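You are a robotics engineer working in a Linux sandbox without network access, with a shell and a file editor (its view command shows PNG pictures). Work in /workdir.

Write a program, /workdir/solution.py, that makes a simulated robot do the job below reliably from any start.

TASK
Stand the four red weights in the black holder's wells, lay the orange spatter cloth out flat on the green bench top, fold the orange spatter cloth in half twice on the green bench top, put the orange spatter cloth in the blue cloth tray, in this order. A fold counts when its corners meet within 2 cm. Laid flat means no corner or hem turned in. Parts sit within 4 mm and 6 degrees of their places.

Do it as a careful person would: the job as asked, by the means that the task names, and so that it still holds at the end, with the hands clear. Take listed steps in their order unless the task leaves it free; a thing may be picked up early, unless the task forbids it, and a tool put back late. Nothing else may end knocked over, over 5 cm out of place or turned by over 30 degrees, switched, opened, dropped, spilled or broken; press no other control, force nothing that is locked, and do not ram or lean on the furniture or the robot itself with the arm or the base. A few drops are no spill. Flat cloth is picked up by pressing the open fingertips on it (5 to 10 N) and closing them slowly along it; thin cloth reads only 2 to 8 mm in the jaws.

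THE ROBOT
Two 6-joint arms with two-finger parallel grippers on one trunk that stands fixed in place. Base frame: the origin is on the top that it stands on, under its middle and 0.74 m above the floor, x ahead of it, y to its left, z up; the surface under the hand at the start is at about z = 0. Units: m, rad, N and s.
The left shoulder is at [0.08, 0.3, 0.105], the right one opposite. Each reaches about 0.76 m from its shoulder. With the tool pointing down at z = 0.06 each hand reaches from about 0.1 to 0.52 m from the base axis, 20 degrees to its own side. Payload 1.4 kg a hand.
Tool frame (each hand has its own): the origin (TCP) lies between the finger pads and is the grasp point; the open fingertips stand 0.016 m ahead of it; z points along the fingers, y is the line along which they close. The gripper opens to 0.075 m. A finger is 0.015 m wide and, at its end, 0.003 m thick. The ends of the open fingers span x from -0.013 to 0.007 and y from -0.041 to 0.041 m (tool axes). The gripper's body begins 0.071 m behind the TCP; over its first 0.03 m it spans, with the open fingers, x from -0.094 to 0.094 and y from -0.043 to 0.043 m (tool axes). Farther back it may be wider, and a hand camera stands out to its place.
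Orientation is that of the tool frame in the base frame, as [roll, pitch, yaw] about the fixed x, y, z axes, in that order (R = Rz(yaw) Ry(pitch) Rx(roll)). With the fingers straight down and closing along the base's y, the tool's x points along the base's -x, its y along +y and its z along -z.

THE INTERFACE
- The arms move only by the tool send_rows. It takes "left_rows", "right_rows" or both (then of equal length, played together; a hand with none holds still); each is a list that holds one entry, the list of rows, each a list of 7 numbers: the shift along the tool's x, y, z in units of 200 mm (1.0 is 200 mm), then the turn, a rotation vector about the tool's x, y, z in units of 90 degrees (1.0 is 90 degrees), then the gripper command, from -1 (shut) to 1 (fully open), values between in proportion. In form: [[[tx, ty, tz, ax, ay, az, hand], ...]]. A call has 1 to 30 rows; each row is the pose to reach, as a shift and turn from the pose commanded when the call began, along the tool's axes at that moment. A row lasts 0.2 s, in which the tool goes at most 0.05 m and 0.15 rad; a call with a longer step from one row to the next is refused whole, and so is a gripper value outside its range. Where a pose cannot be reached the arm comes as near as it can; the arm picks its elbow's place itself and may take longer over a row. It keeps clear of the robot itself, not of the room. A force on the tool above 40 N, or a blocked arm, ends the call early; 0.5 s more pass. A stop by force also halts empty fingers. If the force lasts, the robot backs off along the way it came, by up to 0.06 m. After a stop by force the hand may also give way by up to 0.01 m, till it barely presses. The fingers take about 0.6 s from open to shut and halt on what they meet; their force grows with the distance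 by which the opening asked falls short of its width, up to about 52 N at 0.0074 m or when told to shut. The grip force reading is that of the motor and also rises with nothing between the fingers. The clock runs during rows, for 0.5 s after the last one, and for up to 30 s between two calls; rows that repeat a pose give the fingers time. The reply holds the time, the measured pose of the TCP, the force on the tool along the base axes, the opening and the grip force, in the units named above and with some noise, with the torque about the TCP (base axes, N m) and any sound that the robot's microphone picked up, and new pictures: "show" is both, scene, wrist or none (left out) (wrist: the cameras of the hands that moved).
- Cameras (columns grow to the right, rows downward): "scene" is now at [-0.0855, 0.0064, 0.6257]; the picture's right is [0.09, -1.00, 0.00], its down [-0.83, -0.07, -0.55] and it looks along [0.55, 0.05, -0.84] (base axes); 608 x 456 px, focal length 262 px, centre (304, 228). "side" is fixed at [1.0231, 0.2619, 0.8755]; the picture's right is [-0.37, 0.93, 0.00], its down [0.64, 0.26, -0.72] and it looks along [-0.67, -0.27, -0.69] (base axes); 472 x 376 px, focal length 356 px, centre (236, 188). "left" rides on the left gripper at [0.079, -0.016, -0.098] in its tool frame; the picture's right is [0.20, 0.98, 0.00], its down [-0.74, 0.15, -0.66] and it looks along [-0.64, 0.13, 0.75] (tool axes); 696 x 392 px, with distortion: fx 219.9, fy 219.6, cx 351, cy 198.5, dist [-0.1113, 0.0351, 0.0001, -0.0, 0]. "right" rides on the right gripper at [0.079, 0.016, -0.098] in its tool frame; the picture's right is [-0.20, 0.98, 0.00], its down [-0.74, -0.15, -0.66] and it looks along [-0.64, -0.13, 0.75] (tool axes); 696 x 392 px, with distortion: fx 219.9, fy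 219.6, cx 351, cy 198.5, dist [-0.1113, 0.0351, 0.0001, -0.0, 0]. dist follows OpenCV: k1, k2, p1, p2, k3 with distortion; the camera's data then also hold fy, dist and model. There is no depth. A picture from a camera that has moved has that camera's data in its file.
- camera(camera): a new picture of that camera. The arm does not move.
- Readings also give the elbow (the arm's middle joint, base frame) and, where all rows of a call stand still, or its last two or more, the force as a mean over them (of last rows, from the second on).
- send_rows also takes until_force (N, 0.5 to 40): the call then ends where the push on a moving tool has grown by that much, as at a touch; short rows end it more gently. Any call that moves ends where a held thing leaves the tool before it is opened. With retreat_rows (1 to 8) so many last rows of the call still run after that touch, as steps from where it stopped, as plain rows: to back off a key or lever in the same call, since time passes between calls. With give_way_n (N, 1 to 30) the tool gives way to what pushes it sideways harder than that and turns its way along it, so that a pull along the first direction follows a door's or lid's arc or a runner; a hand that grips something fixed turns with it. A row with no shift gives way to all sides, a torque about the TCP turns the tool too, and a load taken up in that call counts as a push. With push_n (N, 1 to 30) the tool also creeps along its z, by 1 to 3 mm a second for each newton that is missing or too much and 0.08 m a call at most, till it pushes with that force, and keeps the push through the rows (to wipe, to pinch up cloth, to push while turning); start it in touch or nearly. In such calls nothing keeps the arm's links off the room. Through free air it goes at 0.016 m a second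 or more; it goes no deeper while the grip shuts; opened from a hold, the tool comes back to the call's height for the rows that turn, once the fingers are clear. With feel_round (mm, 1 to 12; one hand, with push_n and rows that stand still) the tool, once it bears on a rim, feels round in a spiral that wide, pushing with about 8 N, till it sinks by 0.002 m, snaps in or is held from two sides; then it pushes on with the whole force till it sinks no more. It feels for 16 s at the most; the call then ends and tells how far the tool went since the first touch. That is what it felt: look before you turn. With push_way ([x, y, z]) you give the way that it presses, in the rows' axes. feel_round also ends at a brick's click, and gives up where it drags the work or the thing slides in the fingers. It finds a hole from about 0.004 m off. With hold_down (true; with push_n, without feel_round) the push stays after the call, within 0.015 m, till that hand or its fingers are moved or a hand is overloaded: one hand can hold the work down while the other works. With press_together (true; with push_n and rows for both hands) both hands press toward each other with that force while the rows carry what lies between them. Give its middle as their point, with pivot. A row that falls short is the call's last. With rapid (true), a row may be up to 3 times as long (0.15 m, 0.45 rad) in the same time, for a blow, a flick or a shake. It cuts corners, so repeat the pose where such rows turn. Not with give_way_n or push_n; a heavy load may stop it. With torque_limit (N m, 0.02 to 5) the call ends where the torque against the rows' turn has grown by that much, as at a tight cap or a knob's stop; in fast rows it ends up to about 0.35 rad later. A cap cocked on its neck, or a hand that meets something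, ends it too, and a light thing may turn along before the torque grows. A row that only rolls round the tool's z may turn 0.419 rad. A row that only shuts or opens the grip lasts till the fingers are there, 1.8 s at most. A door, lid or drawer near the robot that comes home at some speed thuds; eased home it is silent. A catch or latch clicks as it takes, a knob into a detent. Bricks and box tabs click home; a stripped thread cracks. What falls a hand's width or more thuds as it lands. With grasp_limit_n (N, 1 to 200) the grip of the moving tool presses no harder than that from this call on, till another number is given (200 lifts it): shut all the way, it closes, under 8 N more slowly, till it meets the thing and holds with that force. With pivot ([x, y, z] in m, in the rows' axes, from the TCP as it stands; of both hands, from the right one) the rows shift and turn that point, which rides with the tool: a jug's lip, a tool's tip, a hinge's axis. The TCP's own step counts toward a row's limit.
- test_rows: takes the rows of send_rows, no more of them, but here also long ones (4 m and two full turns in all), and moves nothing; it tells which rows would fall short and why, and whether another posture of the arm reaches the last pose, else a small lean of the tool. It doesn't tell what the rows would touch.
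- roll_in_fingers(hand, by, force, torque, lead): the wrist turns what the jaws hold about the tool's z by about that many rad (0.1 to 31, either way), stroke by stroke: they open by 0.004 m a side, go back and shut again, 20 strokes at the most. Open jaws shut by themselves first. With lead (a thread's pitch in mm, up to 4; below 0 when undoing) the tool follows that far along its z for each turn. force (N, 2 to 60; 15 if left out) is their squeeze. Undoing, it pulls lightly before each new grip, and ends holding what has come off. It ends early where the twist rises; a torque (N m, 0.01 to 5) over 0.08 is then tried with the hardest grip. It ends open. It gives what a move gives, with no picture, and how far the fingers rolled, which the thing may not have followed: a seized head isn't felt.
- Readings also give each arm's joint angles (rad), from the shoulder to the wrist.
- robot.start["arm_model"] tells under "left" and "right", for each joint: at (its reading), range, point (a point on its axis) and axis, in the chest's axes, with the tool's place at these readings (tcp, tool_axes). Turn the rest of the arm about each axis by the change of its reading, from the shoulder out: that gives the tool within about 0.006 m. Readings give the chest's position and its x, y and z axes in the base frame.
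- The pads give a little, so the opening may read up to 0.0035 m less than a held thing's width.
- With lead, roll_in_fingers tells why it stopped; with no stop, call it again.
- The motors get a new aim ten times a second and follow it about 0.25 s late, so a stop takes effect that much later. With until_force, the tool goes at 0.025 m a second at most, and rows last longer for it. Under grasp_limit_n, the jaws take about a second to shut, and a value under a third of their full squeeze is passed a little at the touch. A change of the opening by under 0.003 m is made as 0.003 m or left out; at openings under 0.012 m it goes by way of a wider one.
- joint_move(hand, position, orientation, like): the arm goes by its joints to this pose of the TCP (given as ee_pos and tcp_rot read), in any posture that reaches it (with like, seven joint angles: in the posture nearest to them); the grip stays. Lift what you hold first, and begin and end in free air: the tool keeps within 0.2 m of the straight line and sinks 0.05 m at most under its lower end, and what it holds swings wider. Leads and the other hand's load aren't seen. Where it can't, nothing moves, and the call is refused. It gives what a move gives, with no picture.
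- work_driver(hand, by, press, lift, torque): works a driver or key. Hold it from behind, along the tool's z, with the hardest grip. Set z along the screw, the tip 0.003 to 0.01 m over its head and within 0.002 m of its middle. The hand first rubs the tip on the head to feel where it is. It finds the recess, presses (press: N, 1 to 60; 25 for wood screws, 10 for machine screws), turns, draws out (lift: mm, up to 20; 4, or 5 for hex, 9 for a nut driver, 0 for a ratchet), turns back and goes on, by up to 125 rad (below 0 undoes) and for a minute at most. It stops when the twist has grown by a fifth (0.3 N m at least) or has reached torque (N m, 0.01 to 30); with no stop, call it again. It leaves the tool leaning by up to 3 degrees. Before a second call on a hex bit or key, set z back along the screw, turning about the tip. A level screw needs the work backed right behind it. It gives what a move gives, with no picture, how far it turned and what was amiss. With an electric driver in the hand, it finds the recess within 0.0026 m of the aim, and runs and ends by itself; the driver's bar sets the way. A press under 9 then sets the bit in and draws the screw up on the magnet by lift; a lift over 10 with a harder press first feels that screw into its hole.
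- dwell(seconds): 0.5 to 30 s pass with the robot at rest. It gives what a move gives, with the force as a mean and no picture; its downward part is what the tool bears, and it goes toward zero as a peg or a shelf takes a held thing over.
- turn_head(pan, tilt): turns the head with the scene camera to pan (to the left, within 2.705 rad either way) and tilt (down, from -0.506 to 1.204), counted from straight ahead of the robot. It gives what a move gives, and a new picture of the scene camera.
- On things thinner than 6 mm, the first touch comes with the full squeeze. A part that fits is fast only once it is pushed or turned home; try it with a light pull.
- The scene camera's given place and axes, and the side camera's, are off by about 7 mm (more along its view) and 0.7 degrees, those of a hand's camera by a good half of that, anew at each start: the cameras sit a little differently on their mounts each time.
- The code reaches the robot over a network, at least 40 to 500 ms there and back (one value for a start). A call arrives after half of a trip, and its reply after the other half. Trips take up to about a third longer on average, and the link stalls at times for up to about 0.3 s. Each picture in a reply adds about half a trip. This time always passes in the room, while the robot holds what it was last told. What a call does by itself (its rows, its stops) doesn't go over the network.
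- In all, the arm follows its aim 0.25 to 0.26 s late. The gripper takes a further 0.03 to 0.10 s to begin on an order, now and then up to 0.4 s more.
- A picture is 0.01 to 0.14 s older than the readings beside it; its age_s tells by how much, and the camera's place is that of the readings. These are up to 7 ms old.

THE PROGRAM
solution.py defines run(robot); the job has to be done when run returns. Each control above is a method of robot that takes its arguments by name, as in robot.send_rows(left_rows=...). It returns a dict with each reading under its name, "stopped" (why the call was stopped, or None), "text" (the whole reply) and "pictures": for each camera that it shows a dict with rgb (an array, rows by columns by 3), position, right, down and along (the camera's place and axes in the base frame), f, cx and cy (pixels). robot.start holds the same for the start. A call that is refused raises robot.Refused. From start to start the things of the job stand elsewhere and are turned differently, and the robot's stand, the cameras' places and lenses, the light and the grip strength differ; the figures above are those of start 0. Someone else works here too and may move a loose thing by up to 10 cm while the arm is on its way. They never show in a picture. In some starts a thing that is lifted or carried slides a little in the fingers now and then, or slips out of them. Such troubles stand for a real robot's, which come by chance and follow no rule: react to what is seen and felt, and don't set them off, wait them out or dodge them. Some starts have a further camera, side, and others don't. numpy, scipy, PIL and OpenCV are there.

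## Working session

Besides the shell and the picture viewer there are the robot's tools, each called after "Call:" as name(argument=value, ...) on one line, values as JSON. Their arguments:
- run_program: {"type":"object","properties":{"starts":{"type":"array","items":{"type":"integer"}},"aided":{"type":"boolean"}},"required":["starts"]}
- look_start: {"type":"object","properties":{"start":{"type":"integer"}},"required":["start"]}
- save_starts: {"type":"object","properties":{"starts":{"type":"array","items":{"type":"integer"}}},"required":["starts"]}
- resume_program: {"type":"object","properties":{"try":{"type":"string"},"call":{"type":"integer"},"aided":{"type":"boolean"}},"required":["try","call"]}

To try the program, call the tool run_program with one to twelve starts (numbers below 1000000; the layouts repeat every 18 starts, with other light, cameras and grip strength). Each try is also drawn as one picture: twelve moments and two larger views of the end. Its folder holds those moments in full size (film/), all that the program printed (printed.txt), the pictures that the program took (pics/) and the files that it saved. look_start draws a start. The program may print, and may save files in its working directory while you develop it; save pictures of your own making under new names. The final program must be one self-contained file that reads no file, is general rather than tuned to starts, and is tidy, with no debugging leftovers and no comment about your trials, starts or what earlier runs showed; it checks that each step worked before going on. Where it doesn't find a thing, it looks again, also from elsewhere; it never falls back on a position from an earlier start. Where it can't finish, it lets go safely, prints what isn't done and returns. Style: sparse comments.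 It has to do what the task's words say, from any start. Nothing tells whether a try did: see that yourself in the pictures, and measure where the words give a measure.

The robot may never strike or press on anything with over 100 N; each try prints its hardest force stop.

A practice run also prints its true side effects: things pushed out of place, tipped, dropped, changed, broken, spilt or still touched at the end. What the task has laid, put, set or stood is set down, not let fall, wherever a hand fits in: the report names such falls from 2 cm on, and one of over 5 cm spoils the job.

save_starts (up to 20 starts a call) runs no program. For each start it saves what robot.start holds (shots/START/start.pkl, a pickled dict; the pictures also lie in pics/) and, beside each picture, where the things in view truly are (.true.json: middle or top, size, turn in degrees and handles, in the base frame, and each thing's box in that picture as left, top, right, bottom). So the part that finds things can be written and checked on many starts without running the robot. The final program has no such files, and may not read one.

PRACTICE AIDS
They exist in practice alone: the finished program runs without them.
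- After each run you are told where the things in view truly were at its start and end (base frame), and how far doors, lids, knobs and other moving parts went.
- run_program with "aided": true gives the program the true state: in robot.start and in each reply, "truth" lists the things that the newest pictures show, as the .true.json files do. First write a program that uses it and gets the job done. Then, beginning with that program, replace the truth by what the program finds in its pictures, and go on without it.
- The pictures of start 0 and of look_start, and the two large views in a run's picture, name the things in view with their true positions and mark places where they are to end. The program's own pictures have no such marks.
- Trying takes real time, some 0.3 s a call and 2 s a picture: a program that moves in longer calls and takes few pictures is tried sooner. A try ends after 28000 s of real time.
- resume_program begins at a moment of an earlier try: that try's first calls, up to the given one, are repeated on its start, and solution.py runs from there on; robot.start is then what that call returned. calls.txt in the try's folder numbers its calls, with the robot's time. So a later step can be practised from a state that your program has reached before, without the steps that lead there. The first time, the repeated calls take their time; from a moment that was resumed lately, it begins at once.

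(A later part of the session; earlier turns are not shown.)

```bash
cd /workdir; cat src/5_hands.py; cat src/7_main.py; cat dev/e_stow.py; cat dev/e_all.py dev/e_nospread.py
```

```text
# ---------------------------------------------------------------- handling cloth

PRESS = 10.


class Hands:
    """Pinching, carrying and letting go of cloth."""

    def __init__(self, rig):
        self.rig = rig
        self.roll = {}
        self.twist = {}  # a held corner: from the way in which the cloth leaves the fingers to the hand's heading

    @staticmethod
    def holds(arm):
        return arm.jaw == 0 and arm.width > .0002

    @staticmethod
    def toe(R):
        """The lowest point of the fingers' ends, from the TCP."""
        return R @ [.001 - .006 * np.clip(R[2, 0] / .08, -1, 1), 0., TIP]

    def touching(self, point, R, height=0.):
        return at(point, height) - self.toe(R)

    def can_touch(self, arm, point, R):
        clear = min(norm(point), norm(point - arm.base)) > .155 and norm(point - self.rig.other(arm).base) > .19
        return clear and all(arm.reaches(self.touching(point, R, height), R) for height in (0., .04))

    def stance(self, arm, point, wanted, slack):
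        """Cost and axes of a hand of about this heading, with both fingertips on the bench and some reach to spare."""
        options = []
        for heading in wanted + np.arange(-slack, slack + .01, .15):
            outward = np.cos(heading - arm.heading(point))
            if outward > -.4:
                options += [(abs(heading - wanted) + .6 * abs(lean) + .1 * (1 - outward) + .5 * (not spare), spare, heading,
                             lean * np.sign(outward)) for lean in np.arange(-.4, .75, .1) for spare in (0., .025)]
        for cost, spare, heading, lean in sorted(options):
            R = tool(heading, lean)
            if self.can_touch(arm, point + spare * unit(point - arm.base), R) and self.can_touch(arm, point, R):
                return cost, R
        return np.inf, None

    def upright(self, arm, point, heading, least=-.6):
        """The least leaning axes with which the fingertips touch a point."""
        for lean in sorted(np.arange(least, .75, .1), key=abs):
            if self.can_touch(arm, point, tool(heading, lean)):
                return tool(heading, lean)
        raise Stopped('out of reach')

    @staticmethod
    def nearest_axes(arm, p, roll):
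        """The tool's axes at p with the least lean and about this roll."""
        leans = np.arange(-.6, 1.9, .07)
        leans = leans[np.argsort(np.abs(leans - max(0., 3 * p[2] - .35) - .01))]
        for wanted in (roll, np.copysign(1.1, roll)):
            for lean in leans:
                R = tool(arm.heading(p), lean, wanted)
                if arm.reaches(p, R):
                    return R
        return tool(arm.heading(p), np.clip(3 * p[2] + .5, 0, 1.4), np.clip(roll, -1.4, 1.4))

    def hover(self, grips, height=.05):
        """Brings the open hands over their grips, each a point and the tool's axes; gives their pictures."""
        self.rig.move({arm: self.rig.route(arm, self.touching(point, R, height), R)[:-1]
                       + [Step(self.touching(point, R, height), R, OPEN)] for arm, (point, R) in grips.items()}, look=True)
        return self.rig.views

    def press_on(self, grips, jaw, tries):
        """Sets the fingertips down, and again where the joints' friction has left them off their aim."""
        aims, waiting = dict(grips), list(grips)
        for attempt in range(tries):
            self.rig.move({arm: [Step(jaw=jaw), Step(self.touching(*aims[arm], .014), aims[arm][1], press=0., pace=.012),
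                                 Step(self.touching(*aims[arm]), pace=.007), Step(press=2.)] for arm in waiting})
            for arm in list(waiting):
                p, R = arm.pose
                miss = grips[arm][0] - (p + self.toe(R))[:2]
                if abs(miss @ R[:2, 1]) < .0045 / tries and norm(miss) < .012 / tries or attempt == tries - 1:
                    waiting.remove(arm)
                else:
                    aims[arm] = aims[arm][0] + miss, aims[arm][1]
            if not waiting:
                break
        self.rig.move({arm: [Step(press=PRESS, rows=2)] for arm in grips})
        return aims

    def pinch(self, grips, jaw, forces=(40., 45.), tries=2, widths=(.0003, .02)):
        """Gathers a ridge of cloth between the pressed fingertips; one of the wrong thickness is smoothed out again."""
        rig = self.rig
        aims = self.press_on(grips, jaw, tries)
        for jaws, force in [(np.arange(.016, jaw - .003, .007)[::-1], 200.)] + [([0., 0.], force) for force in forces]:
            try:
                rig.grip(grips, jaws, force)
            except Stopped:
                rig.move({arm: [Step(self.touching(*aim), aim[1], press=PRESS), Step(rows=3)] for arm, aim in aims.items()})
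        if not all(widths[0] < arm.width < widths[1] for arm in grips):
            rig.grip(grips, [jaw / 2, jaw], 200.)
        rig.move({arm: [Step(press=0.), Step(self.touching(*aim, .025), pace=.012)] for arm, aim in aims.items()}, rest=0)
        for arm, (point, R) in grips.items():
            self.roll[arm] = wrap(bearing(-R[:, 0]) - arm.heading(point))
        self.confirm(grips)

    def confirm(self, arms):
        if not all(self.holds(arm) for arm in arms):
            raise Stopped('the cloth is not in the fingers')

    def carry(self, *legs, pace=.035, rest=0, rapid=False):
        """Each leg gives each arm a place, and the bearing in which the cloth leaves its fingers there, or None."""
        plans = {arm: [] for arm in legs[0]}
        for goals in legs:
            starts = {arm: (steps[-1].p if steps else arm.goal[0], self.roll[arm]) for arm, steps in plans.items()}
            shares = np.linspace(0, 1, 2 + int(max(norm(goals[arm][0] - starts[arm][0]) for arm in goals) / .07))[1:]
            for arm, (goal, body) in goals.items():
                start, roll = starts[arm]
                if body is not None:
                    self.roll[arm] = np.clip(wrap(body + self.twist[arm] - arm.heading(goal)), -1.6, 1.6)
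                path = [(start + share * (goal - start), roll + share * (self.roll[arm] - roll)) for share in shares]
                plans[arm] += [Step(p, self.nearest_axes(arm, p, roll), press=0., pace=pace) for p, roll in path]
        self.rig.move(plans, rest=rest, rapid=rapid)
        self.confirm(plans)

    def carry_both(self, path, y, span, behind=0., **options):
        """Takes two corners abreast along a path of x and z."""
        self.carry(*({arm: (np.array([x, y + arm.side * span / 2, z]), -arm.side * (np.pi / 2 + behind))
                      for arm in self.rig.arms} for x, z in path), **options)

    def stretch(self, x, y, z):
        """Draws the hands apart until the cloth holds them back, but not so far as to skew it; gives their distance."""
        left, right = self.rig.arms
        span = np.clip(norm(left.pose[0] - right.pose[0]) - .03, .2, .45)
        self.carry_both([(x, z)], y, span)
        while span < .505:
            span = min(span + .03, .505)
            self.carry_both([(x, z)], y, span, pace=.012, rest=1)
            if span - norm(left.pose[0] - right.pose[0]) > .017:
                break
        return norm(left.pose[0] - right.pose[0])

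    @staticmethod
    def least_lean(span):
        """Hands that are close together lean apart."""
        return .37 if span < .25 else -.5

    def abreast(self, centre, yaw, span, tilt, pace=.03):
        """Steps for two hands that hold a fold across the yaw, with their fingers tilted towards it."""
        steps, line, least = {}, -across(towards(yaw)), self.least_lean(span)
        changes = sorted(itertools.product(np.arange(-.8, .85, .1), np.arange(least, least + 1.05, .1)),
                         key=lambda change: abs(change[0]) + 1.5 * abs(change[1]))
        for arm in self.rig.arms:
            p = np.array(centre) - at(arm.side * span / 2 * line, 0)
            options = [turn(at(line, 0) * (tilt + more)) @ tool(bearing(line * arm.side), lean) for more, lean in changes]
            steps[arm] = Step(p, next((R for R in options if arm.reaches(p, R)), options[0]), press=0., pace=pace)
        return steps

    def together(self, *steps, rest=0):
        self.rig.move({arm: [step[arm] for step in steps] for arm in self.rig.arms}, rest=rest)
        self.confirm(self.rig.arms)

    def let_go(self, *arms):
        self.rig.move({arm: [Step(jaw=.055, rows=4), Step(arm.goal[0] + .04 * UP - .04 * arm.goal[1][:, 2])] for arm in arms},
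                      rest=0)

    def stroke(self, arm, path, spots, least_lean=-.6):
        """Fingertip poses that follow a spot of the cloth along its path; the first of the spots that is within reach."""
        for spot, swivel in itertools.product(spots, (0., .5, -.5, 1., -1., 1.5, -1.5)):
            points = np.array([pose[:2] + turn(UP * pose[2])[:2, :2] @ spot for pose in path])
            headings = path[:, 2] - path[:, 2].mean() + arm.heading(points.mean(0)) * min(1., np.ptp(path[:, 2])) + swivel
            with suppress(Stopped):
                return [(point, self.upright(arm, point, heading, least_lean)) for point, heading in zip(points, headings)]
        return None

    def slide(self, strokes, jaw=0.):
        """Drags the cloth along the bench under the fingertips."""
        if not all(strokes.values()):
            raise Stopped('out of reach')
        plans = {}
        for arm, poses in strokes.items():
            plans[arm] = self.rig.route(arm, self.touching(*poses[0], .04), poses[0][1]) + [
                Step(jaw=jaw, rows=2), Step(self.touching(*poses[0]), pace=.01), Step(press=5., rows=2),
                *(Step(self.touching(*pose), pose[1], pace=.012) for pose in poses[1:]),
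                Step(rows=2), Step(press=0.), Step(self.touching(*poses[-1], .04), pace=.02), Step(jaw=max(jaw, .02))]
        self.rig.move(plans, rest=0)


def run(robot):
    rig = Rig(robot)
    bench = Bench(rig)
    cloth = Cloth(rig, bench)
    left_to_do = ['stand the weights in the wells', 'spread the cloth, fold it twice and put it in the tray']
    try:
        bench.calibrate()
        weights = Weights(rig, bench)
        weights.stand_all()
        left_to_do.pop(0)
        cloth.put_away()
        left_to_do = ['stand the weights in the wells again']
        weights.stand_all()
        print('Done.')
    except (Unfinished, Stopped) as problem:
        print(f'Stopped: {problem}. Not done: {"; ".join(left_to_do)}.')
        try:
            cloth.set_down()
        except Stopped as problem:
            print(f'The hands could not be parked: {problem}.')
FOLDED_RANGE = (.17, .23)
def _stow(self, sheet):
    rig, hands, bench, arm = self.rig, self.hands, self.bench, self.bench.tray_arm
    def step(point, way, height, pace=.02):
        R = hands.upright(arm, point, bearing(way) - arm.side * np.pi / 2)
        return Step(hands.touching(point, R, height), R, press=0., pace=pace)
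    def go(t, *s):
        rig.go(arm, *s); snap(rig, t, ('scene', 'side')); dbg('   width', arm.width)
    lead = towards(self.closed_side)
    point = sheet.centre + (np.sort((sheet.corners - sheet.centre) @ lead)[2:].mean() - INSET) * lead
    R = step(point, lead, 0.).R
    view = hands.hover({arm: (point, R)}, .06)[arm]
    point = point - sheet.drift(view, bench.boxes)
    hands.pinch({arm: (point, R)}, JAW, (FORCE,), widths=(.003, .03))
    snap(rig, 'pinched', ('scene', 'side', 'left'))
    way, tray = towards(self.way_in), bench.tray[:2]
    rig.go(arm, step(point + .02 * lead, lead, .04, .01), step(tray - .19 * way, way, .09))
    go('over', step(tray - .045 * way, way, .085), step(tray - .04 * way, way, .045))
    go('down', step(tray - .07 * way, way, .009, .006), Step(press=7., rows=2))
    go('open', Step(arm.goal[0] + at(.036 * way, 0), jaw=OUT, rows=10))
    go('pull', step(tray + (.1 - INSET) * way, way, .009, .008)._replace(press=5.), Step(rows=2))
    go('off', Step(press=0.), Step(arm.goal[0] + .06 * UP, pace=.015))
    rig.park(arm); self.find(); snap(rig, 'end', ('side',)); raise Unfinished('enough')
Cloth.stow = _stow
INSET, JAW, FORCE, EXTRA, PULL, OUT = .065, OPEN, 20., 0., .0, OPEN
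_ci = Cloth.__init__
def _ci2(self, *a): _ci(self, *a); self.closed_side = 1.3
Cloth.__init__ = _ci2
trace(Weights, 'fetch', 'seat', 'check', 'set_aside', 'search', 'straighten', 'pull_out')
trace(Cloth, 'set_down', 'shift', 'draw', 'spread', 'hem_corners', 'take_tip', 'take', 'take_far_end', 'take_apex', 'lay_out', 'fold', 'turn_strip', 'lay_fold', 'stow', 'draw_back', 'line_up')
trace(Hands, 'stretch', 'let_go', 'slide')
_sinit = Stopped.__init__
def _si(self, *a): _sinit(self, *a); dbg('!! Stopped', *a)
Stopped.__init__ = _si
def _found(self, r):
    tag('find f%d' % self.folds)
    _LOG[-1]['extra'] = dict(edge=self.bench.edge, folds=self.folds, holder=self.bench.holder, tray=self.bench.tray)
    c, o = tcloth()
    if c is not None:
        d = norm(c[:, None] - c)
        dbg('   TRUE', np.round(c, 3).tolist(), o, 'gaps', np.round(np.sort(d[np.triu_indices(4, 1)]) * 1000).astype(int))
after(Cloth, 'find', _found)
after(Sheet, '__init__', lambda s, r, v, p: dbg('   SHEET c', s.centre, 'yaw %.2f' % s.yaw, 'd', s.depths, 'w', s.widths, 'flaw %.4f' % s.flaw, 'area %.3f' % (p.area / CLOTH_SIDE ** 2)))
after(Hands, 'stretch', lambda s, r, *a: snap(s.rig, 'stretch %.3f' % r))
after(Hands, 'hover', lambda s, r, *a: tag('hover'))
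def _pinched(self, arms):
    dbg('   held', [(a.name, round(a.width, 4)) for a in arms])
before(Hands, 'confirm', _pinched)
def _grips(self, grips, *a, **k):
    c, o = tcloth()
    for arm, (p, R) in grips.items():
        dbg('   PINCH', arm.name, p, 'head %.2f' % bearing(-R[:, 0]), 'z', R[:, 2], '' if c is None else np.round(norm(c[:, :2] - p), 3))
before(Hands, 'pinch', _grips)
_lk = Rig.look
def _look(self, arm=None):
    import sys
    r = _lk(self, arm); n = sys._getframe(1).f_code.co_name
    if n != 'survey':
        tag(n); c, o = tcloth()
        if c is not None: dbg('   true', n, np.round(c, 3).tolist())
    return r
Rig.look = _look
after(Bench, 'calibrate', lambda b, r: dbg('CAL holder', b.holder, 'tray', b.tray, 'edge', b.edge, [(a.name, np.round(np.degrees(a.error[:6]), 1).tolist()) for a in b.rig.arms]))
after(Weights, 'stand_all', lambda w, r: dbg('WEIGHTS', [np.round(t['centre'], 4).tolist() for t in truth('weight')], w.bench.wells.round(4).tolist()))
_n = [0]
def _limit(self, *a):
    _n[0] += 1
    if _n[0] > LIMIT or _T['t'] > TMAX: raise Unfinished('debug limit')
before(Cloth, 'advance', _limit)
LIMIT = 24; TMAX = 620
after(Cloth, 'lay_out', lambda *a: 0)
_nh = Cloth.near_hem
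def _near(patch, y):
    h = _nh(patch, y); dbg('   hem', np.round(h * 1000).astype(int), 'area %.2f' % (patch.area / CLOTH_SIDE ** 2)); return h
Cloth.near_hem = staticmethod(_near)
_dr = Sheet.drift
def _drift(self, view, boxes):
    try: alt = _dr(self, view, [])
    except Stopped: alt = None
    r = _dr(self, view, boxes); dbg('   DRIFT', r, 'cloth only', alt, 'hand', view.hand[0]); return r
Sheet.drift = _drift
after(Sheet, 'turned_in', lambda s, r, v, k: dbg('   TURNED', k, round(1000 * r)))
def _caller(names):
    import sys
    f = sys._getframe()
    while f:
        if f.f_code.co_name in names: return f.f_code.co_name
        f = f.f_back
def _touched(self, r, grips, *a):
    for arm, (p, R) in grips.items():
        q, Q = arm.pose; dbg('   PRESSED', arm.name, 'miss', np.round(1000 * (p - (q + self.toe(Q))[:2]), 1), 'aim shift', np.round(1000 * (r[arm][0] - p), 1))
    if _caller(('fold',)): snap(self.rig, 'pressed')
after(Hands, 'press_on', _touched)
def _pinch_done(self, r, *a, **k):
    if _caller(('fold', 'stow')): snap(self.rig, 'pinched')
after(Hands, 'pinch', _pinch_done)
before(Cloth, 'lay_fold', lambda s, *a: snap(s.rig, 'hanging'))
def _resumed_run(robot):
    rig, bench = resumed(robot); cloth = Cloth(rig, bench); cloth.folds = _STATE['extra'].get('folds', 0)
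    for a in rig.arms: a.adrift = False
    global TMAX; TMAX += _T['t']
    cloth.put_away(); print('Done.')
run = guarded(_resumed_run if '_STATE' in globals() else run)
def _stop(self, *a): raise Unfinished('enough')
Cloth.spread = _stop
_sd = Cloth.set_down
def _sd2(self):
    _sd(self); self.find()
    if self.mishaps >= 2: raise Unfinished('enough')
Cloth.set_down = _sd2
```

```bash
cd /workdir; cat src/1_core.py; cat src/2_vision_cloth.py
```

```text
"""Stands the weights in the holder, then spreads the cloth, folds it twice and lays it in the tray."""
import itertools
from collections import namedtuple
from contextlib import suppress

import cv2
import numpy as np
from scipy.ndimage import map_coordinates
from scipy.optimize import least_squares
from scipy.spatial.transform import Rotation

UP = np.array([0., 0., 1.])
TIP = .016
OPEN = .075


class Unfinished(Exception):
    pass


class Stopped(Exception):
    pass


# ---------------------------------------------------------------- geometry

def turn(vector):
    return cv2.Rodrigues(np.asarray(vector, float))[0]


def turn_of(R):
    return Rotation.from_matrix(R).as_rotvec()


def norm(v):
    return np.linalg.norm(v, axis=-1)


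def unit(v):
    return v / np.maximum(norm(v), 1e-12)[..., None]


def bearing(v):
    return np.arctan2(v[1], v[0])


def towards(angle):
    return np.array([np.cos(angle), np.sin(angle)])


def across(v):
    return np.stack([-v[..., 1], v[..., 0]], -1)


def wrap(angle):
    return (angle + np.pi) % (2 * np.pi) - np.pi


def nearest_side(yaw, angle):
    """Of the four bearings of a square's sides, the one nearest to an angle."""
    return angle + wrap(4 * (yaw - angle)) / 4


def at(xy, z):
    return np.array([xy[0], xy[1], z])


def tool(heading, lean=0., roll=0.):
    """Fingers down, leaning towards the heading and closing across it, then rolled about themselves."""
    return turn(UP * heading) @ turn([0, -lean, 0]) @ np.diag([-1., 1., -1.]) @ turn(-UP * roll)


def square(centre, yaw, size):
    """Corners of a rectangle, anticlockwise from the near right one."""
    return centre[:2] + np.array([[-1, -1], [1, -1], [1, 1], [-1, 1]]) * np.divide(size, 2) @ turn(UP * yaw)[:2, :2].T


def outside(pose, size, points):
    """How far points lie outside a square."""
    return np.abs((points - pose[:2]) @ turn(UP * pose[2])[:2, :2]).max(-1) - size / 2


def gap_to_path(points, a, b):
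    share = np.clip((points - a) @ (b - a) / max((b - a) @ (b - a), 1e-9), 0, 1)
    return norm(points - a - share[:, None] * (b - a)).min(initial=1.)


# ---------------------------------------------------------------- arms

Step = namedtuple('Step', 'p R jaw press rows pace', defaults=(None, None, None, None, 1, .04))


class Arm:
    """Kinematics of one arm, with the calibrated difference between its readings and the truth."""
    JOINTS = [0, 1, 3, 4, 5, 6]
    STIFFNESS = np.array([80., 80., 80., 20., 10., 10.])
    SAG = np.array([0., -.002, .002, -.002, 0., 0.])
    LAG, LAG_PER_REACH = np.array([.005, .004, .015, .017, .009, .01]), np.array([0., .04, 0., 0., 0., 0.])

    def __init__(self, name, start):
        model, chest = start['arm_model'][name], np.array(start['chest position'])
        self.name, self.side = name, 1 if name == 'left' else -1
        self.home = np.array(model['at'])[self.JOINTS]
        self.low, self.high = np.array(model['range'])[self.JOINTS].T
        self.low[2] = .42
        self.points = np.array(model['point'])[self.JOINTS] + chest
        self.axes = unit(np.array(model['axis'])[self.JOINTS])
        self.tcp = np.array(model['tcp']) + chest
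        self.tcp_axes = Rotation.from_matrix(np.array(model['tool_axes']).T).as_matrix()
        self.base = self.points[0, :2]
        self.home_jacobian = self.chain(self.posture(at(self.base + [.34, 0], .1)))[2][:3]
        self.error = np.zeros(9)
        self.way = np.zeros(6)
        self.jaw, self.press = OPEN, 0.
        self.obstacles = []
        self.read(start)
        self.rebase()
        camera = start['pictures'][name]
        p, R = self.reading
        self.lens_turn = Rotation.from_matrix(np.array([camera[k] for k in ('right', 'down', 'along')]) @ R).as_matrix()
        self.lens_place = R.T @ (camera['position'] - p)

    def posture(self, p):
        return np.array([bearing(p[:2] - self.base) * self.axes[0, 2], .4, 1.45, 1.2, 1.57, 0.])

    def links(self, q):
        R, t, points, axes = np.eye(3), np.zeros(3), [], []
        for axis, point, angle in zip(self.axes, self.points, q - self.home):
            points.append(R @ point + t)
            axes.append(R @ axis)
            Q = turn(axis * angle)
            t, R = t + R @ (point - Q @ point), R @ Q
        return np.array(points), np.array(axes), R @ self.tcp + t, R @ self.tcp_axes

    def chain(self, q):
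        points, axes, p, R = self.links(q)
        return p, R, np.vstack([np.cross(axes, p - points).T, axes.T])

    def true(self, q, error=None):
        error = self.error if error is None else error
        p, R, J = self.chain(q + error[:6])
        return p + error[6:9] - self.home_jacobian @ error[:6], R, J

    def solve(self, p, R, q=None, margin=.07, model=None):
        """Joint readings that put the tool at a pose, or as near as they can, and the miss."""
        q = self.posture(p) if q is None else q
        low, high = self.low + margin, self.high - margin
        for _ in range(25):
            now, axes, J = (model or self.true)(q)
            miss = np.r_[p - now, .1 * turn_of(R @ axes.T)]
            if norm(miss) < 5e-5:
                break
            J[3:] *= .1
            for _ in range(3):
                change = J.T @ np.linalg.solve(J @ J.T + 2e-5 * np.eye(6), miss)
                blocked = ((q <= low) & (change < 0)) | ((q >= high) & (change > 0))
                if not blocked.any():
                    break
                J[:, blocked] = 0
            q = np.clip(q + change / max(1., 2 * np.abs(change).max()), low, high)
            if norm(change) < 1e-4:
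                break
        return q, norm(miss)

    def has_room(self, p, R):
        """Whether the wrist and the camera keep off the head's pole, the arm's base and the things on the bench."""
        lens, wrist = p + R @ self.lens_place, p - .1 * R[:, 2]
        if min(norm(lens[:2]), norm((p - .185 * R[:, 2])[:2])) < .085:
            return False
        if any(lens[2] < height + .03 and outside(pose, size, lens[:2]) < .02 for pose, size, height in self.obstacles):
            return False
        return p[2] > .2 or norm(lens[:2] - self.base) > .1 and norm(wrist[:2] - self.base) > .115

    def reaches(self, p, R):
        return self.has_room(p, R) and self.solve(p, R)[1] < 5e-4

    def heading(self, p):
        return bearing(p[:2] - self.base)

    def read(self, reply):
        self.reading = (np.array(reply[self.name + '_ee_pos']),
                        Rotation.from_euler('xyz', reply[self.name + '_tcp_rot']).as_matrix())
        angles = np.array(reply[self.name + '_joint angles'])[self.JOINTS]
        self.q = self.solve(*self.reading, angles, -.1, self.chain)[0]
        self.width = reply[self.name + '_width']
        self.force = np.array(reply.get(self.name + '_mean force', reply[self.name + '_contact_force']))

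    def rebase(self):
        """After a stop the commanded pose is only roughly known, until the arm is anchored again."""
        self.aim, self.goal_q, self.press, self.adrift = self.reading, self.q, 0., True

    @property
    def pose(self):
        return self.true(self.q)[:2]

    @property
    def goal(self):
        return self.true(self.goal_q)[:2]

    def command(self, p, R, press):
        """The pose to ask for, so that the soft joints come to rest at p, R and press down."""
        q = self.solve(p, R, self.goal_q, .03)[0]
        self.way = np.clip(self.way + (q - self.goal_q) / .003, -1, 1)
        self.goal_q, self.press = q, press
        bend = -press * self.chain(q)[2][2] / self.STIFFNESS
        lag = self.LAG + self.LAG_PER_REACH * norm(p[:2] - self.base)
        return self.chain(np.clip(q + self.SAG + lag * self.way + bend, self.low, self.high))[:2]


class Rig:
    """Both arms and the cameras; moves are given in true base coordinates."""

    def __init__(self, robot):
        self.robot = robot
        self.left, self.right = self.arms = [Arm(name, robot.start) for name in ('left', 'right')]
        self.scene_error = np.zeros(6)
        self.views = {}

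    def call(self, name, **arguments):
        try:
            reply = getattr(self.robot, name)(**arguments)
        except self.robot.Refused as refusal:
            raise Stopped(str(refusal))
        for arm in self.arms:
            if arm.name + '_ee_pos' in reply:
                arm.read(reply)
        self.views = {arm: View(reply['pictures'][arm.name], arm) for arm in self.arms
                      if arm.name in reply.get('pictures', {})}
        return reply

    def look(self, arm=None):
        picture = self.call('camera', camera=arm.name if arm else 'scene')['pictures']
        return self.views[arm] if arm else View(picture['scene']).corrected(self.scene_error)

    def anchor(self, arm, p, R):
        """A move by the joints, after which the commanded pose is known again."""
        q = arm.solve(p, R)[0]
        aim = arm.chain(q)[:2]
        self.call('joint_move', hand=arm.name, position=aim[0].tolist(),
                  orientation=Rotation.from_matrix(aim[1]).as_euler('xyz').tolist(),
                  like=np.insert(q, 2, 0.).tolist())
        arm.aim, arm.goal_q, arm.press, arm.adrift = aim, q, 0., False

    def move(self, plans, look=False, rest=1, rapid=False):
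        """Plays one list of steps for each arm, together."""
        tracks = {arm: [] for arm in plans}
        for steps in zip(*plans.values()):
            legs, count = [], 1
            for arm, step in zip(plans, steps):
                p, R = arm.goal
                shift = np.zeros(3) if step.p is None else step.p - p
                twist = np.zeros(3) if step.R is None else turn_of(step.R @ R.T)
                legs.append((arm, step, p, R, shift, twist, arm.jaw, arm.press))
                count = max(count, step.rows, int(np.ceil(max(norm(shift) / step.pace, norm(twist) / (.36 if rapid else .12)))))
            for arm, step, p, R, shift, twist, jaw, press in legs:
                arm.jaw = jaw if step.jaw is None else step.jaw
                end = press if step.press is None else step.press
                for share in np.arange(1, count + 1) / count:
                    pose = arm.command(p + share * shift, turn(share * twist) @ R, press + share * (end - press))
                    tracks[arm].append((*pose, jaw + share * (arm.jaw - jaw) if step.rows > 1 else arm.jaw))
        self.play(tracks, look, rest, rapid)

    def go(self, arm, *steps, **options):
        self.move({arm: steps}, **options)
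        return self.views.get(arm)

    def play(self, tracks, look, rest, rapid):
        rows, last = [], [arm.aim for arm in tracks]
        for row in zip(*tracks.values()):
            twists = [turn_of(new[1] @ old[1].T) for old, new in zip(last, row)]
            parts = int(max(max(norm(new[0] - old[0]) / .049, norm(twist) / .148)
                            for old, new, twist in zip(last, row, twists)) / (3 if rapid else 1)) + 1
            rows += [[(old[0] + share * (new[0] - old[0]), turn(share * twist) @ old[1], new[2])
                      for old, new, twist in zip(last, row, twists)] for share in np.arange(1, parts + 1) / parts]
            last = row
        rows += rows[-1:] * rest
        while rows:
            count = 1
            while count < min(30, len(rows)) and all(
                    norm(turn_of(arm.aim[1].T @ row[1])) < 2.9 for arm, row in zip(tracks, rows[count])):
                count += 1
            batch, rows, arguments = rows[:count], rows[count:], {'rapid': True} if rapid else {}
            for i, arm in enumerate(tracks):
                p, R = arm.aim
                arguments[arm.name + '_rows'] = [[
                    [*(R.T @ (row[i][0] - p) / .2).tolist(), *(turn_of(R.T @ row[i][1]) / (np.pi / 2)).tolist(),
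                     float(np.clip(2 * row[i][2] / OPEN - 1, -1, 1))] for row in batch]]
            self.send(tracks, show='wrist' if look and not rows else 'none', **arguments)
            for i, arm in enumerate(tracks):
                arm.aim = batch[-1][i][:2]

    def send(self, arms, **arguments):
        try:
            reply = self.call('send_rows', **arguments)
            reason = reply['stopped'] or next((key for key in reply if 'out of reach' in key), None)
            if reason:
                raise Stopped(reason)
        except Stopped:
            for arm in arms:
                arm.rebase()
            raise

    def grip(self, arms, jaws, force):
        """Works the fingers alone; a new force makes shut fingers squeeze afresh."""
        rows = [[[0.] * 6 + [float(2 * jaw / OPEN - 1)] for jaw in jaws]]
        for arm in arms:
            arm.jaw = jaws[-1]
        self.send(arms, show='none', grasp_limit_n=force, **{arm.name + '_rows': rows for arm in arms})

    def other(self, arm):
        return self.right if arm is self.left else self.left

    def route(self, arm, p, R, height=.13):
        """Steps that rise, swing round the arm's base at a safe height and come down to a pose."""
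        now, axes = arm.goal
        steps = []
        for share in (0, .25, .5, .75, 1):
            heading = arm.heading(now) + share * wrap(arm.heading(p) - arm.heading(now))
            reach = norm(now[:2] - arm.base) * (1 - share) + norm(p[:2] - arm.base) * share
            point = at(arm.base + reach * towards(heading), max(height, now[2] + share * (p[2] - now[2])))
            ends = [turn(UP * (heading - arm.heading(x))) @ Q for x, Q in ((now, axes), (p, R))]
            rolls = [arm.solve(x, Q)[0][5] for x, Q in ((now, axes), (p, R))]
            spin = -arm.axes[5] @ arm.tcp_axes[:, 2] * (rolls[0] - rolls[1])
            twist = turn_of(ends[1] @ turn(-UP * spin) @ ends[0].T)
            Q = turn(share * twist) @ ends[0] @ turn(UP * spin * share)
            for lean in np.arange(0, .8, .1):
                leant = turn(lean * at(-across(towards(heading)), 0)) @ Q
                if arm.reaches(point, leant):
                    Q = leant
                    break
            steps.append(Step(point, Q, press=0.))
        return steps + [Step(p, R)]

    def park(self, *arms, heading=1.45):
        """Takes the hands out to the sides, clear of the bench and of the scene camera's view."""
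        poses = {arm: (at(arm.base + .28 * towards(heading * arm.side), .14), tool(heading * arm.side, .2)) for arm in arms}
        for group in [arms] + [[arm] for arm in arms] * 2:
            group = [arm for arm in group if norm(arm.goal[0] - poses[arm][0]) > .01]
            try:
                self.move({arm: self.route(arm, *poses[arm]) for arm in group}, rest=0)
            except Stopped:
                self.rise(*group, let_go=False)
        for arm in arms * 2:
            if arm.adrift:
                with suppress(Stopped):
                    self.anchor(arm, *poses[arm])
        if any(arm.adrift for arm in arms):
            raise Stopped('an arm cannot get clear')

    def rise(self, *arms, let_go=True):
        """Gets up off the bench after a mishap, slantwise if straight up is barred."""
        for x, y in (0, 0), (.05, 0), (0, .05), (-.05, 0):
            with suppress(Stopped):
                return self.move({arm: [Step(jaw=max(arm.jaw, .045) if let_go else None, press=0., rows=4),
                                        Step(at(arm.goal[0] + [x, y * arm.side, 0], max(arm.goal[0][2], .1)), pace=.025)]
                                  for arm in arms})


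class Patch:
    """The cloth's silhouette on one level, as far as a picture shows it."""

    def __init__(self, view, centre=(.35, 0.), half=(.45, .8), z=.002):
        self.chart = chart = Chart(view, z, .002, np.subtract(centre, half), np.add(centre, half))
        count, labels, stats, _ = cv2.connectedComponentsWithStats((chart['orange'] > .5).astype(np.uint8))
        areas = stats[:, cv2.CC_STAT_AREA] * (np.arange(count) > 0)
        self.mask = (areas >= max(.15 * areas.max(), 40))[labels].astype(np.uint8)
        self.points = chart.points(np.argwhere(self.mask)[:, ::-1])
        self.area = len(self.points) * chart.cell ** 2
        contours = cv2.findContours(self.mask, cv2.RETR_EXTERNAL, cv2.CHAIN_APPROX_NONE)[0]
        self.cells = np.vstack([np.zeros((0, 1, 2), int), *contours])[:, 0]
        self.rim = chart.points(self.cells)

    def inward(self, point, radius=.045):
        return unit(self.points[norm(self.points - point) < radius].mean(0) - point)

    def tips(self):
        """The points that stick out, each with the share of cloth round it: a quarter at a right angle."""
        x, y = self.cells.T
        fills = []
        for size in (21, 41):
            disc = cv2.getStructuringElement(cv2.MORPH_ELLIPSE, (size, size)).astype(np.float32)
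            fills.append(cv2.filter2D(self.mask.astype(np.float32), -1, disc / disc.sum())[y, x])
        fill, tips = np.mean(fills, 0), []
        for k in np.argsort(fill):
            if fill[k] < .42 and fill[k] <= fill[norm(self.rim - self.rim[k]) < .025].min() and all(
                    norm(self.rim[k] - tip) > .025 for tip, _ in tips):
                tips.append((self.rim[k], fill[k]))
        return tips


class Sheet:
    """The cloth as a quadrilateral with bowed hems; its depth runs along its yaw, its width across."""

    def __init__(self, view, patch):
        centre, size, angle = cv2.minAreaRect(patch.rim.astype(np.float32))
        quarters = round(angle / 90)
        box = square(np.array(centre), np.radians(angle - 90 * quarters), size[::-1] if quarters % 2 else size)
        x = fit_outlines(lambda x: [(view, cloth_outline(x[:8].reshape(4, 2), x[8:]))], np.r_[box.ravel(), np.zeros(4)],
                         np.repeat([.01, .006], [8, 4]), (5, 3, 2))[0]
        self.corners, self.bows = corners, bows = x[:8].reshape(4, 2), x[8:]
        hems = np.roll(corners, -1, 0) - corners
        self.depths, self.widths = norm(hems[::2]), norm(hems[1::2])
        self.centre, self.yaw = corners.mean(0), bearing(hems[0] - hems[2] - across(hems[1] - hems[3]))
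        outline = cloth_outline(corners, bows, np.linspace(0, 1, 100))[1][:, :2]
        gaps = norm(outline[:, None] - patch.rim)
        rounding = .008 * (norm(outline[:, None] - corners).min(1) < .02)
        self.flaw = max(gaps.min(0).max(), (gaps.min(1) - rounding).max(), np.abs(bows).max())

    def measures(self, depth, width, flaw):
        return (self.flaw < flaw and depth[0] < self.depths.min() and self.depths.max() < depth[1]
                and width[0] < self.widths.min() and self.widths.max() < width[1])

    def is_about(self, short, long, flaw):
        return self.measures(short, long, flaw) or self.measures(long, short, flaw)

    def turned_in(self, view, k):
        """How much is missing of a corner's right angle, in a hand's picture."""
        corner = self.corners[k]
        rim = (Patch(view, corner, (.09, .09)).rim - corner) @ np.linalg.inv(unit(corner - self.corners[[k - 1, k - 3]]))
        if not len(rim):
            return np.inf
        rim = rim[norm(rim - rim[rim.sum(1).argmax()]) < .045]
        return (rim.max(0).sum() - rim.sum(1).max()) / np.sqrt(2)

    def drift(self, view, boxes):
        """How far the fingertips truly lie from where they are reckoned to be, by their hand's picture."""
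        outlines = [cloth_outline(self.corners, self.bows)] + [box_outline(box, pose, view.place) for box, pose in boxes]
        x, counts = fit_outlines(lambda x: [(view.corrected(x), outline) for outline in outlines], np.zeros(6),
                                 np.repeat([.015, .012], 3), (20, 10, 6))
        seen, tip = view.corrected(x), view.hand[0] + TIP * view.hand[1][:, 2]
        drift = (seen.place + view.axes @ (tip - view.place) @ seen.axes - tip)[:2]
        if counts[0] < 20 or norm(drift) > .035:
            raise Stopped('the cloth is not where it was')
        return drift
```

```bash
cd /workdir; cat src/3_setup.py; cat src/4_weights.py
```

```text
# ---------------------------------------------------------------- calibration and survey

FINGERTIPS = np.array([[.0065, -.0395, TIP], [.0065, .0395, TIP]])


class Bench:
    """Where the holder and the tray stand, and the calibration that rests on them."""

    def __init__(self, rig):
        self.rig = rig
        self.view = self.holder = self.tray = self.edge = self.holder_arm = self.tray_arm = None

    def calibrate(self):
        rig = self.rig
        for arm in rig.arms:
            p = arm.pose[0]
            rig.anchor(arm, at(p, .14), tool(arm.heading(p), .2))
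        for heading, tilt in ((1.45, 1.), (1.1, .9), (1.7, 1.1)):
            rig.park(*rig.arms, heading=heading)
            view = View(rig.call('turn_head', pan=0., tilt=tilt)['pictures']['scene'])
            if self.calibrate_scene(view) and self.calibrate_lenses() and self.calibrate_arms():
                return
        raise Unfinished('the holder and the tray could not be measured')

    def calibrate_scene(self, view):
        rough = find_box(view, HOLDER), find_box(view, TRAY)
        if rough[0] is None or rough[1] is None:
            return False

        def sights(x):
            seen = view.corrected(x[:6])
            boxes = [(HOLDER, x[6:9]), (TRAY, x[9:])] + [(PLATE, at(arm.base - .001, 0)) for arm in self.rig.arms]
            return [(seen, box_outline(box, pose, view.place)) for box, pose in boxes]

        spread = np.r_[[.012] * 3, .007, .007, .012, [.03, .03, .1] * 2]
        x, counts = fit_outlines(sights, np.r_[np.zeros(6), rough[0], rough[1]], spread, (8, 4, 2))
        self.rig.scene_error, self.holder, self.tray = x[:6], x[6:9], x[9:]
        self.view = view.corrected(x[:6])
        self.holder_arm, self.tray_arm = sorted(self.rig.arms, key=lambda arm: norm(arm.base - self.holder[:2]))
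        self.edge = self.far_edge(self.view)
        return min(counts[:2]) >= 25

    @staticmethod
    def far_edge(view):
        chart = Chart(view, 0., .002, (.3, -.25), (.85, .25))
        green = cv2.morphologyEx((chart['green'] > .5).astype(np.uint8), cv2.MORPH_OPEN, np.ones((7, 7)))
        return chart.low[0] + chart.cell * np.percentile((green * np.arange(green.shape[1])).max(1), 60)

    def plain_views(self, arm):
        """Poses in which both fingertips stand out against the bench or the tray, the best first."""
        chart = Chart(self.view)
        headings, reaches = (x.ravel() for x in np.meshgrid(np.arange(-1.3, .55, .1) * -arm.side, np.arange(.2, .37, .02)))
        out = towards(headings).T
        spots = arm.base + reaches[:, None] * out
        room = np.min([sum(chart.room(chart[colour] > .5, spots + .03 * out + side * across(out))
                           for colour in ('green', 'blue')) for side in (-.06, .06)], 0)
        return [(at(spots[k], .075), tool(headings[k])) for k in np.argsort(-room)]

    def calibrate_lenses(self):
        rig = self.rig
        waiting = {arm: self.plain_views(arm) for arm in rig.arms}
        for k in (0, 4, 12):
            rig.move({arm: rig.route(arm, *poses[k]) for arm, poses in waiting.items()}, look=True)
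            waiting = {arm: poses for arm, poses in waiting.items() if not self.calibrate_lens(arm, rig.views[arm])}
            if not waiting:
                return True
        return False

    @staticmethod
    def calibrate_lens(arm, view):
        tips = view.hand[0] + FINGERTIPS @ view.hand[1].T
        pixels = [find_fingertip(view, expected) for expected in view.project(tips)]
        if pixels[0] is None or pixels[1] is None:
            return False
        fit = least_squares(lambda x: np.r_[(view.project(tips - x) - pixels).ravel(), 80 * x], np.zeros(3))
        if np.abs(fit.fun).max() > 2.5:
            return False
        arm.lens_place = arm.lens_place + view.hand[1].T @ fit.x
        return True

    def calibrate_arms(self):
        rig = self.rig
        targets = {self.tray_arm: (TRAY, self.tray), self.holder_arm: (HOLDER, self.holder)}
        views = {arm: [] for arm in rig.arms}
        for back, aside, z, lean, swivel in ((.04, -.03, .12, .1, .7), (.03, 0, .1, 0., 0.), (.01, 0, .1, .45, 0.),
                                             (.04, .08, .12, .1, -.8)):
            plans = {}
            for arm, (_, pose) in targets.items():
                out = unit(pose[:2] - arm.base)
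                reach = np.clip(norm(pose[:2] - arm.base) - back, .19, .33)
                p = at(arm.base + reach * out - arm.side * aside * across(out), z)
                R = tool(arm.heading(p), lean, -arm.side * swivel)
                plans[arm] = [Step(p, R)] if views[arm] else rig.route(arm, p, R)
            rig.move(plans, look=True, rest=2)
            for arm in rig.arms:
                views[arm].append(rig.views[arm])
        return all([self.calibrate_joints(arm, views[arm], *targets[arm]) for arm in rig.arms])

    @staticmethod
    def calibrate_joints(arm, views, box, pose):
        eyes = []
        for view in views:
            view.mount(arm)
            eyes.append(view.place)

        def sights(x):
            for view, eye in zip(views, eyes):
                view.mount(arm, x[:9])
                yield view, box_outline(box, x[9:], eye)

        spread = np.r_[.012, .01, .01, .06, .04, .04, [.004] * 3, .0012, .0012, .004]
        x, counts = fit_outlines(sights, np.r_[np.zeros(9), pose], spread, (14, 8, 4, 2), search=40)
        if sorted(counts)[1] < 18:
            return False
        arm.error = x[:9]
        return True

    def survey(self):
        """A scene picture, in which the holder and the tray are found anew if they have moved."""
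        view = self.view = self.rig.look()
        self.holder, self.tray = (self.follow(view, box, pose) for box, pose in self.boxes)
        return view

    @staticmethod
    def follow(view, box, pose):
        def fit(guess):
            return fit_outlines(lambda x: [(view, box_outline(box, x, view.place))], guess, np.array([.01, .01, .05]), (4, 2))

        x, count = fit(pose)
        if count[0] >= 40:
            return x if norm(x[:2] - pose[:2]) > .003 else pose
        rough = find_box(view, box)
        if rough is not None:
            x, again = fit(rough)
            if again[0] > max(25, count[0] + 10):
                return x
        return pose

    @property
    def wells(self):
        return wells_of(self.holder)

    @property
    def boxes(self):
        return (HOLDER, self.holder), (TRAY, self.tray)

    @property
    def obstacles(self):
        return [(self.holder, HOLDER.top[0], .052), (self.tray, TRAY.top[0], TRAY.height)]

    def room(self, points):
        return min(outside(pose, size, points).min() for pose, size, _ in self.obstacles)

    def lane(self, margin):
        """The range of y between the holder and the tray, less a margin on each side as far as there is room."""
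        spans = sorted(square(pose, pose[2], size)[:, 1].tolist() for pose, size, _ in self.obstacles)
        low, high = max(spans[0]), min(spans[1])
        return min(low + margin, (low + high) / 2), max(high - margin, (low + high) / 2)


# ---------------------------------------------------------------- weights

CARRY_HEIGHT = .037


class Weights:
    """Stands the weights in the wells, one at a time, guided by the hand's camera."""

    def __init__(self, rig, bench):
        self.rig, self.bench, self.arm = rig, bench, bench.holder_arm
        self.seated, self.tried = set(), []
        self.foot = self.lean = None

    def stand_all(self):
        rig = self.rig
        for _ in range(24):
            rig.park(*rig.arms)
            found = self.find(self.bench.survey(), 20)
            wells = self.bench.wells
            self.seated = {k for k in self.seated if any(norm(xy - wells[k]) < .02 for xy in found)}
            if len(self.seated) == 4:
                return
            try:
                loose = self.loose(found) or self.search()
                if loose:
                    xy = min(loose, key=lambda xy: norm(xy - self.bench.holder[:2]) + .1 * self.tries_at(xy))
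                    self.fetch(xy, found)
            except Stopped:
                rig.rise(self.arm)
        raise Unfinished('not all weights stand in the wells')

    def find(self, view, least):
        found = []
        for blob in view.blobs('red', least):
            high, low = (np.median(view.on_level(blob, z), 0) for z in (.02, .01))
            if norm(low - self.bench.holder[:2]) < .6:
                found.append(high if self.on_holder(high) else low)
        return found

    def on_holder(self, xy):
        return outside(self.bench.holder, HOLDER.top[0], xy) < .008

    def tries_at(self, xy):
        return sum(norm(xy - other) < .025 for other in self.tried)

    def loose(self, found):
        return [xy for xy in found if all(norm(xy - self.bench.wells[k]) > .02 for k in self.seated)]

    def search(self):
        arm = self.arm
        for heading in (-.5, 0., .5, 1.):
            heading *= -arm.side
            step = at(arm.base + .36 * towards(heading), .15), tool(heading, .3)
            loose = self.loose(self.find(self.rig.go(arm, *self.rig.route(arm, *step), look=True), 60))
            if loose:
                return loose
        return []

    def axes_at(self, xy):
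        """The hand's axes, swivelled where its camera would meet the arm's base."""
        arm = self.arm
        options = [tool(arm.heading(xy) + swivel * arm.side, self.lean) for swivel in (0, -.5, .5, -1., 1., -1.4, 1.4)]
        inner = at(xy - .008 * unit(xy - arm.base), KNOB_HEIGHT)
        return next((R for R in options if arm.has_room(inner, R)), options[0])

    def hand_at(self, xy, z, back=0.):
        R = self.axes_at(xy)
        return at(xy, z) - back * R[:, 2], R

    def holding_at(self, xy, z):
        R = self.axes_at(xy)
        return at(xy, z) - R @ self.foot, R

    def lean_for(self, xy):
        for self.lean in np.arange(.07, 1.9, .07):
            if all(self.arm.reaches(*self.hand_at(xy + .01 * unit(xy - self.arm.base), z)) for z in (.03, .09)):
                return
        raise Unfinished('a weight is out of reach')

    def fetch(self, xy, found):
        rig, arm, tries = self.rig, self.arm, self.tries_at(xy)
        self.tried.append(xy)
        for attempt in range(4):
            self.lean_for(xy)
            steps = rig.route(arm, *self.hand_at(xy, KNOB_HEIGHT, .055))
            view = rig.go(arm, *steps[-1 if attempt else 0:], Step(jaw=.052), look=True)
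            near = self.loose(self.find(view, 120))
            if not near:
                return
            xy, aimed = min(near, key=lambda other: norm(other - xy)), xy
            if norm(xy - aimed) < .015:
                break
        else:
            return
        wells = self.bench.wells
        if self.on_holder(xy):
            if not self.check(view, norm(wells - xy).argmin()):
                self.pull_out(xy, *posture_of(view, xy, WELL_FLOOR), tries)
            return
        foot, count = self.foot_in(view, xy)
        if count < 12 or tries % 2:
            centre, axis = posture_of(view, xy, 0.)
            if axis[2] < .5:
                cramped = outside(self.bench.holder, HOLDER.top[0], centre[:2]) < .04
                return self.move_aside(centre, axis, 0.) if tries % 3 == 2 * (not cramped) else self.stand_up(centre, axis)
        others = [other for other in found + near if norm(other - xy) > .03]
        rest = np.mean(self.loose(others) + [xy], 0)
        free = [k for k in set(range(4)) - self.seated if arm.reaches(*self.hand_at(wells[k], KNOB_HEIGHT + WELL_FLOOR))]
        if not self.grip(foot):
            return
        if free:
            k = max(free, key=lambda k: norm(wells[k] - rest))
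            self.carry(wells[k], others)
            self.seat(k)
        else:
            self.set_aside()

    def pull_out(self, xy, centre, axis, tries):
        """Takes a weight off the holder: by its disc if it lies, by its knob if it is wedged in a well."""
        if (axis[2] < .7) != (tries % 3 == 2):
            return self.move_aside(centre, axis, WELL_FLOOR)
        for lean in .01, 0., -.01:
            if self.grip(at(xy + lean * unit(xy - self.arm.base), WELL_FLOOR + .004), .005):
                return self.set_aside()

    def move_aside(self, centre, axis, ground):
        self.close_on(centre, axis, 200.)
        self.foot = self.arm.goal[1].T @ (at(centre, ground) - self.arm.pose[0])
        return self.set_aside() if self.arm.width > DISC_HEIGHT else self.release()

    def stand_up(self, centre, axis):
        """Lifted by its knob in a light grip, a lying weight swings upright."""
        rig, arm = self.rig, self.arm
        try:
            self.close_on(centre + .034 * axis, axis, 4.5)
            p, inward = arm.goal[0], at(-.025 * unit(axis[:2]), 0)
            rig.go(arm, Step(at(p + inward / 2, .058), pace=.01), Step(at(p + inward, .062), pace=.01), Step(rows=3),
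                   Step(at(p + inward, .045), pace=.006), rest=2)
        finally:
            rig.grip([arm], [.045, .045], 200.)
        self.release()

    def close_on(self, point, axis, force):
        """Shuts the fingers' ends on a point of a fallen weight, across its axis."""
        arm = self.arm
        roll = wrap(2 * (bearing(axis) - arm.heading(point))) / 2
        options = [tool(arm.heading(point), lean, roll + more) for lean in np.arange(0, .9, .1) for more in (0, -np.pi, np.pi)]
        R = next((R for R in options if all(arm.reaches(point - back * R[:, 2], R) for back in (0., .05))), options[0])
        self.rig.go(arm, Step(point - .06 * R[:, 2], R, .058), rest=0)
        self.approach(point - .009 * R[:, 2], R)
        self.rig.grip([arm], [0.] * 3, force)

    @staticmethod
    def foot_in(view, xy):
        """A standing weight's foot, and how well it fits; its size in the picture tells how far the arm has sagged."""
        foot, count = fit_outlines(lambda x: [(view, disc_outline(x, view.place))], at(xy, .003), np.array([.008, .008, .004]),
                                   (6, 4, 2), search=10)
        return foot + (view.place - foot) * (np.clip(foot[2], -.001, .011) - foot[2]) / (view.place[2] - foot[2]), count[0]

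    def approach(self, goal, R):
        aim = goal
        for _ in range(2):
            self.rig.go(self.arm, Step(aim - .025 * R[:, 2], R), Step(aim, pace=.01), rest=2)
            miss = goal - self.arm.pose[0]
            if norm(miss) < .0035:
                break
            aim = aim + miss

    def grip(self, foot, tolerance=.0025):
        rig, arm = self.rig, self.arm
        self.approach(*self.hand_at(foot[:2], foot[2] + KNOB_HEIGHT))
        rig.go(arm, Step(jaw=.02, rows=3), Step(jaw=0., rows=3))
        p, R = arm.pose
        self.foot = R.T @ (foot - p) * [1, 0, 1]
        if abs(arm.width - KNOB_WIDTH) > tolerance:
            self.release()
            return False
        return True

    def carry(self, goal, others):
        """Goes round the other things, low over the bench, and over them only if there is no way round."""
        arm, view = self.arm, self.bench.view
        start = arm.pose[0][:2]
        cloth = np.argwhere(view.masks['orange'][::3, ::3])[:, ::-1] * 3.
        things = np.vstack([view.on_level(cloth, .02), np.reshape(others, (-1, 2))])
        things = things[norm(things - start) < .5]
        wanted = min(.044, norm(things - start).min(initial=1.) - .002)
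        inner = min(.18, norm(np.array([start, goal]) - arm.base).min() - .012)
        grid = np.mgrid[-.2:.21:.02, -.2:.21:.02].reshape(2, -1).T + (start + goal) / 2
        paths = [[goal]] + [[via, goal] for via in grid[np.argsort(norm(grid - start) + norm(grid - goal))]]
        for path in paths:
            if all(gap_to_path(things, a, b) > wanted and gap_to_path(arm.base[None], a, b) > inner
                   and arm.reaches(*self.holding_at(b, CARRY_HEIGHT)) for a, b in zip([start] + path, path)):
                z = CARRY_HEIGHT
                break
        else:
            path, z = [goal], .062
        self.rig.go(arm, Step(arm.goal[0] + UP * (z - (arm.goal[0] + arm.goal[1] @ self.foot)[2]), pace=.015),
                    *(Step(*self.holding_at(xy, z), pace=.025) for xy in path))
        if arm.width < KNOB_WIDTH / 2:
            raise Stopped('the weight slipped out')

    def set_aside(self):
        rig, arm = self.rig, self.arm
        chart = Chart(self.bench.view)
        spots = np.array([arm.base + reach * towards(heading)
                          for reach in (.24, .3, .36, .42) for heading in np.arange(-1.1, 1.15, .1)])
        spot = spots[np.argmax(np.minimum(chart.room(chart['green'] > .5, spots), .06) - .05 * norm(spots - arm.pose[0][:2]))]
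        self.carry(spot, self.bench.wells[list(self.seated)])
        rig.go(arm, Step(*self.holding_at(spot, 0.), press=7., pace=.008), rest=3)
        self.release()

    def release(self):
        p, R = self.arm.goal
        return self.rig.go(self.arm, Step(press=0., rows=2), Step(jaw=min(OPEN, self.arm.width + .024), rows=4), Step(p + .015 * UP, pace=.01),
                           Step(p + .015 * UP - .03 * R[:, 2]), look=True)

    def holder_in(self, view):
        """The wells' floors as this picture shows them."""
        guess = np.r_[self.bench.holder, 0.]
        x, count = fit_outlines(lambda x: [(view, box_outline(HOLDER, x[:3], view.place, x[3]))], guess,
                                np.array([.004, .004, .015, .002]), (8, 4, 2))
        x = x if count[0] >= 12 else guess
        return np.c_[wells_of(x), np.full(4, x[3] + WELL_FLOOR)]

    def offset(self, view, k):
        """From the held weight's foot to the floor of its well; None if it does not hang upright."""
        well = self.holder_in(view)[k]
        p, R = view.hand
        foot, count = fit_outlines(lambda x: [(view, disc_outline(x, view.place))], p + R @ self.foot, .003, (5, 3, 2),
                                   search=16)
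        if count[0] >= 10:
            self.foot = R.T @ (foot - p)
        return well - (p + R @ self.foot) if count[0] >= 7 else None

    def seat(self, k):
        """Each correction comes down the same way again, so that the joints' friction repeats itself."""
        rig, arm = self.rig, self.arm
        depth, out = HOLDER.height - WELL_FLOOR, unit(self.bench.wells[k] - arm.base)
        aim, R = self.holding_at(self.bench.wells[k], HOLDER.height + .006)
        swing, lead = at(.006 * across(out), .02), at(.0013 * out + .0005 * arm.side * across(out), 0)
        looks = misses = 0
        while looks < 8 and misses < 3:
            view = rig.go(arm, Step(aim + swing, R, press=0.), Step(aim + .012 * UP, pace=.005), Step(aim, pace=.005),
                          rest=2, look=True)
            offset = self.offset(view, k)
            if offset is None:
                break
            offset = offset + lead
            aim = aim + offset + (depth + .005) * UP
            if norm(offset[:2]) > .0011 + .0002 * looks or offset[2] > -depth - .0015:
                looks += 1
                continue
            seated = arm.pose[0] + offset
            rig.go(arm, Step(arm.goal[0] + at(offset[:2] / 2, offset[2]), pace=.005), rest=2)
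            pushed = arm.pose[0] - seated
            if pushed[2] < .4 * depth:
                self.check(self.release(), k)
                return
            looks, misses = 0, misses + 1
            lead[:2] += np.clip(pushed[:2] / 3, -.0012, .0012)
            self.straighten()
        self.set_aside()

    def straighten(self):
        """A weight that has met a well's rim hangs tilted; pressing it on the holder's middle rights it."""
        arm = self.arm
        p, R = self.holding_at(self.bench.holder[:2], HOLDER.height)
        self.rig.go(arm, Step(at(arm.goal[0], p[2] + .018), pace=.01), Step(p + .018 * UP, R, pace=.02),
                    Step(p, pace=.006), Step(press=7., rows=2), Step(rows=2), Step(p + .02 * UP, press=0., pace=.01))

    def check(self, view, k):
        """An upright weight fills its well with red, but for the part that its knob hides."""
        well = self.holder_in(view)[k]
        xy, count = fit_outlines(lambda x: [(view, disc_outline(at(x, well[2]), view.place, sunk=True))],
                                 well[:2], .004, (5, 3))
        chart = Chart(view, well[2] + DISC_HEIGHT, .0005, xy - .03, xy + .03)
        red = chart.points(np.argwhere(chart['red'] > .5)[:, ::-1]) - xy
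        if count[0] >= 12 and norm(xy - well[:2]) < .004 and .55 < len(red) * chart.cell ** 2 / (np.pi * DISC_RADIUS ** 2) < .96:
            if norm(red.mean(0) - .005 * unit(view.place[:2] - xy)) < .003:
                self.seated.add(k)
        return k in self.seated
```

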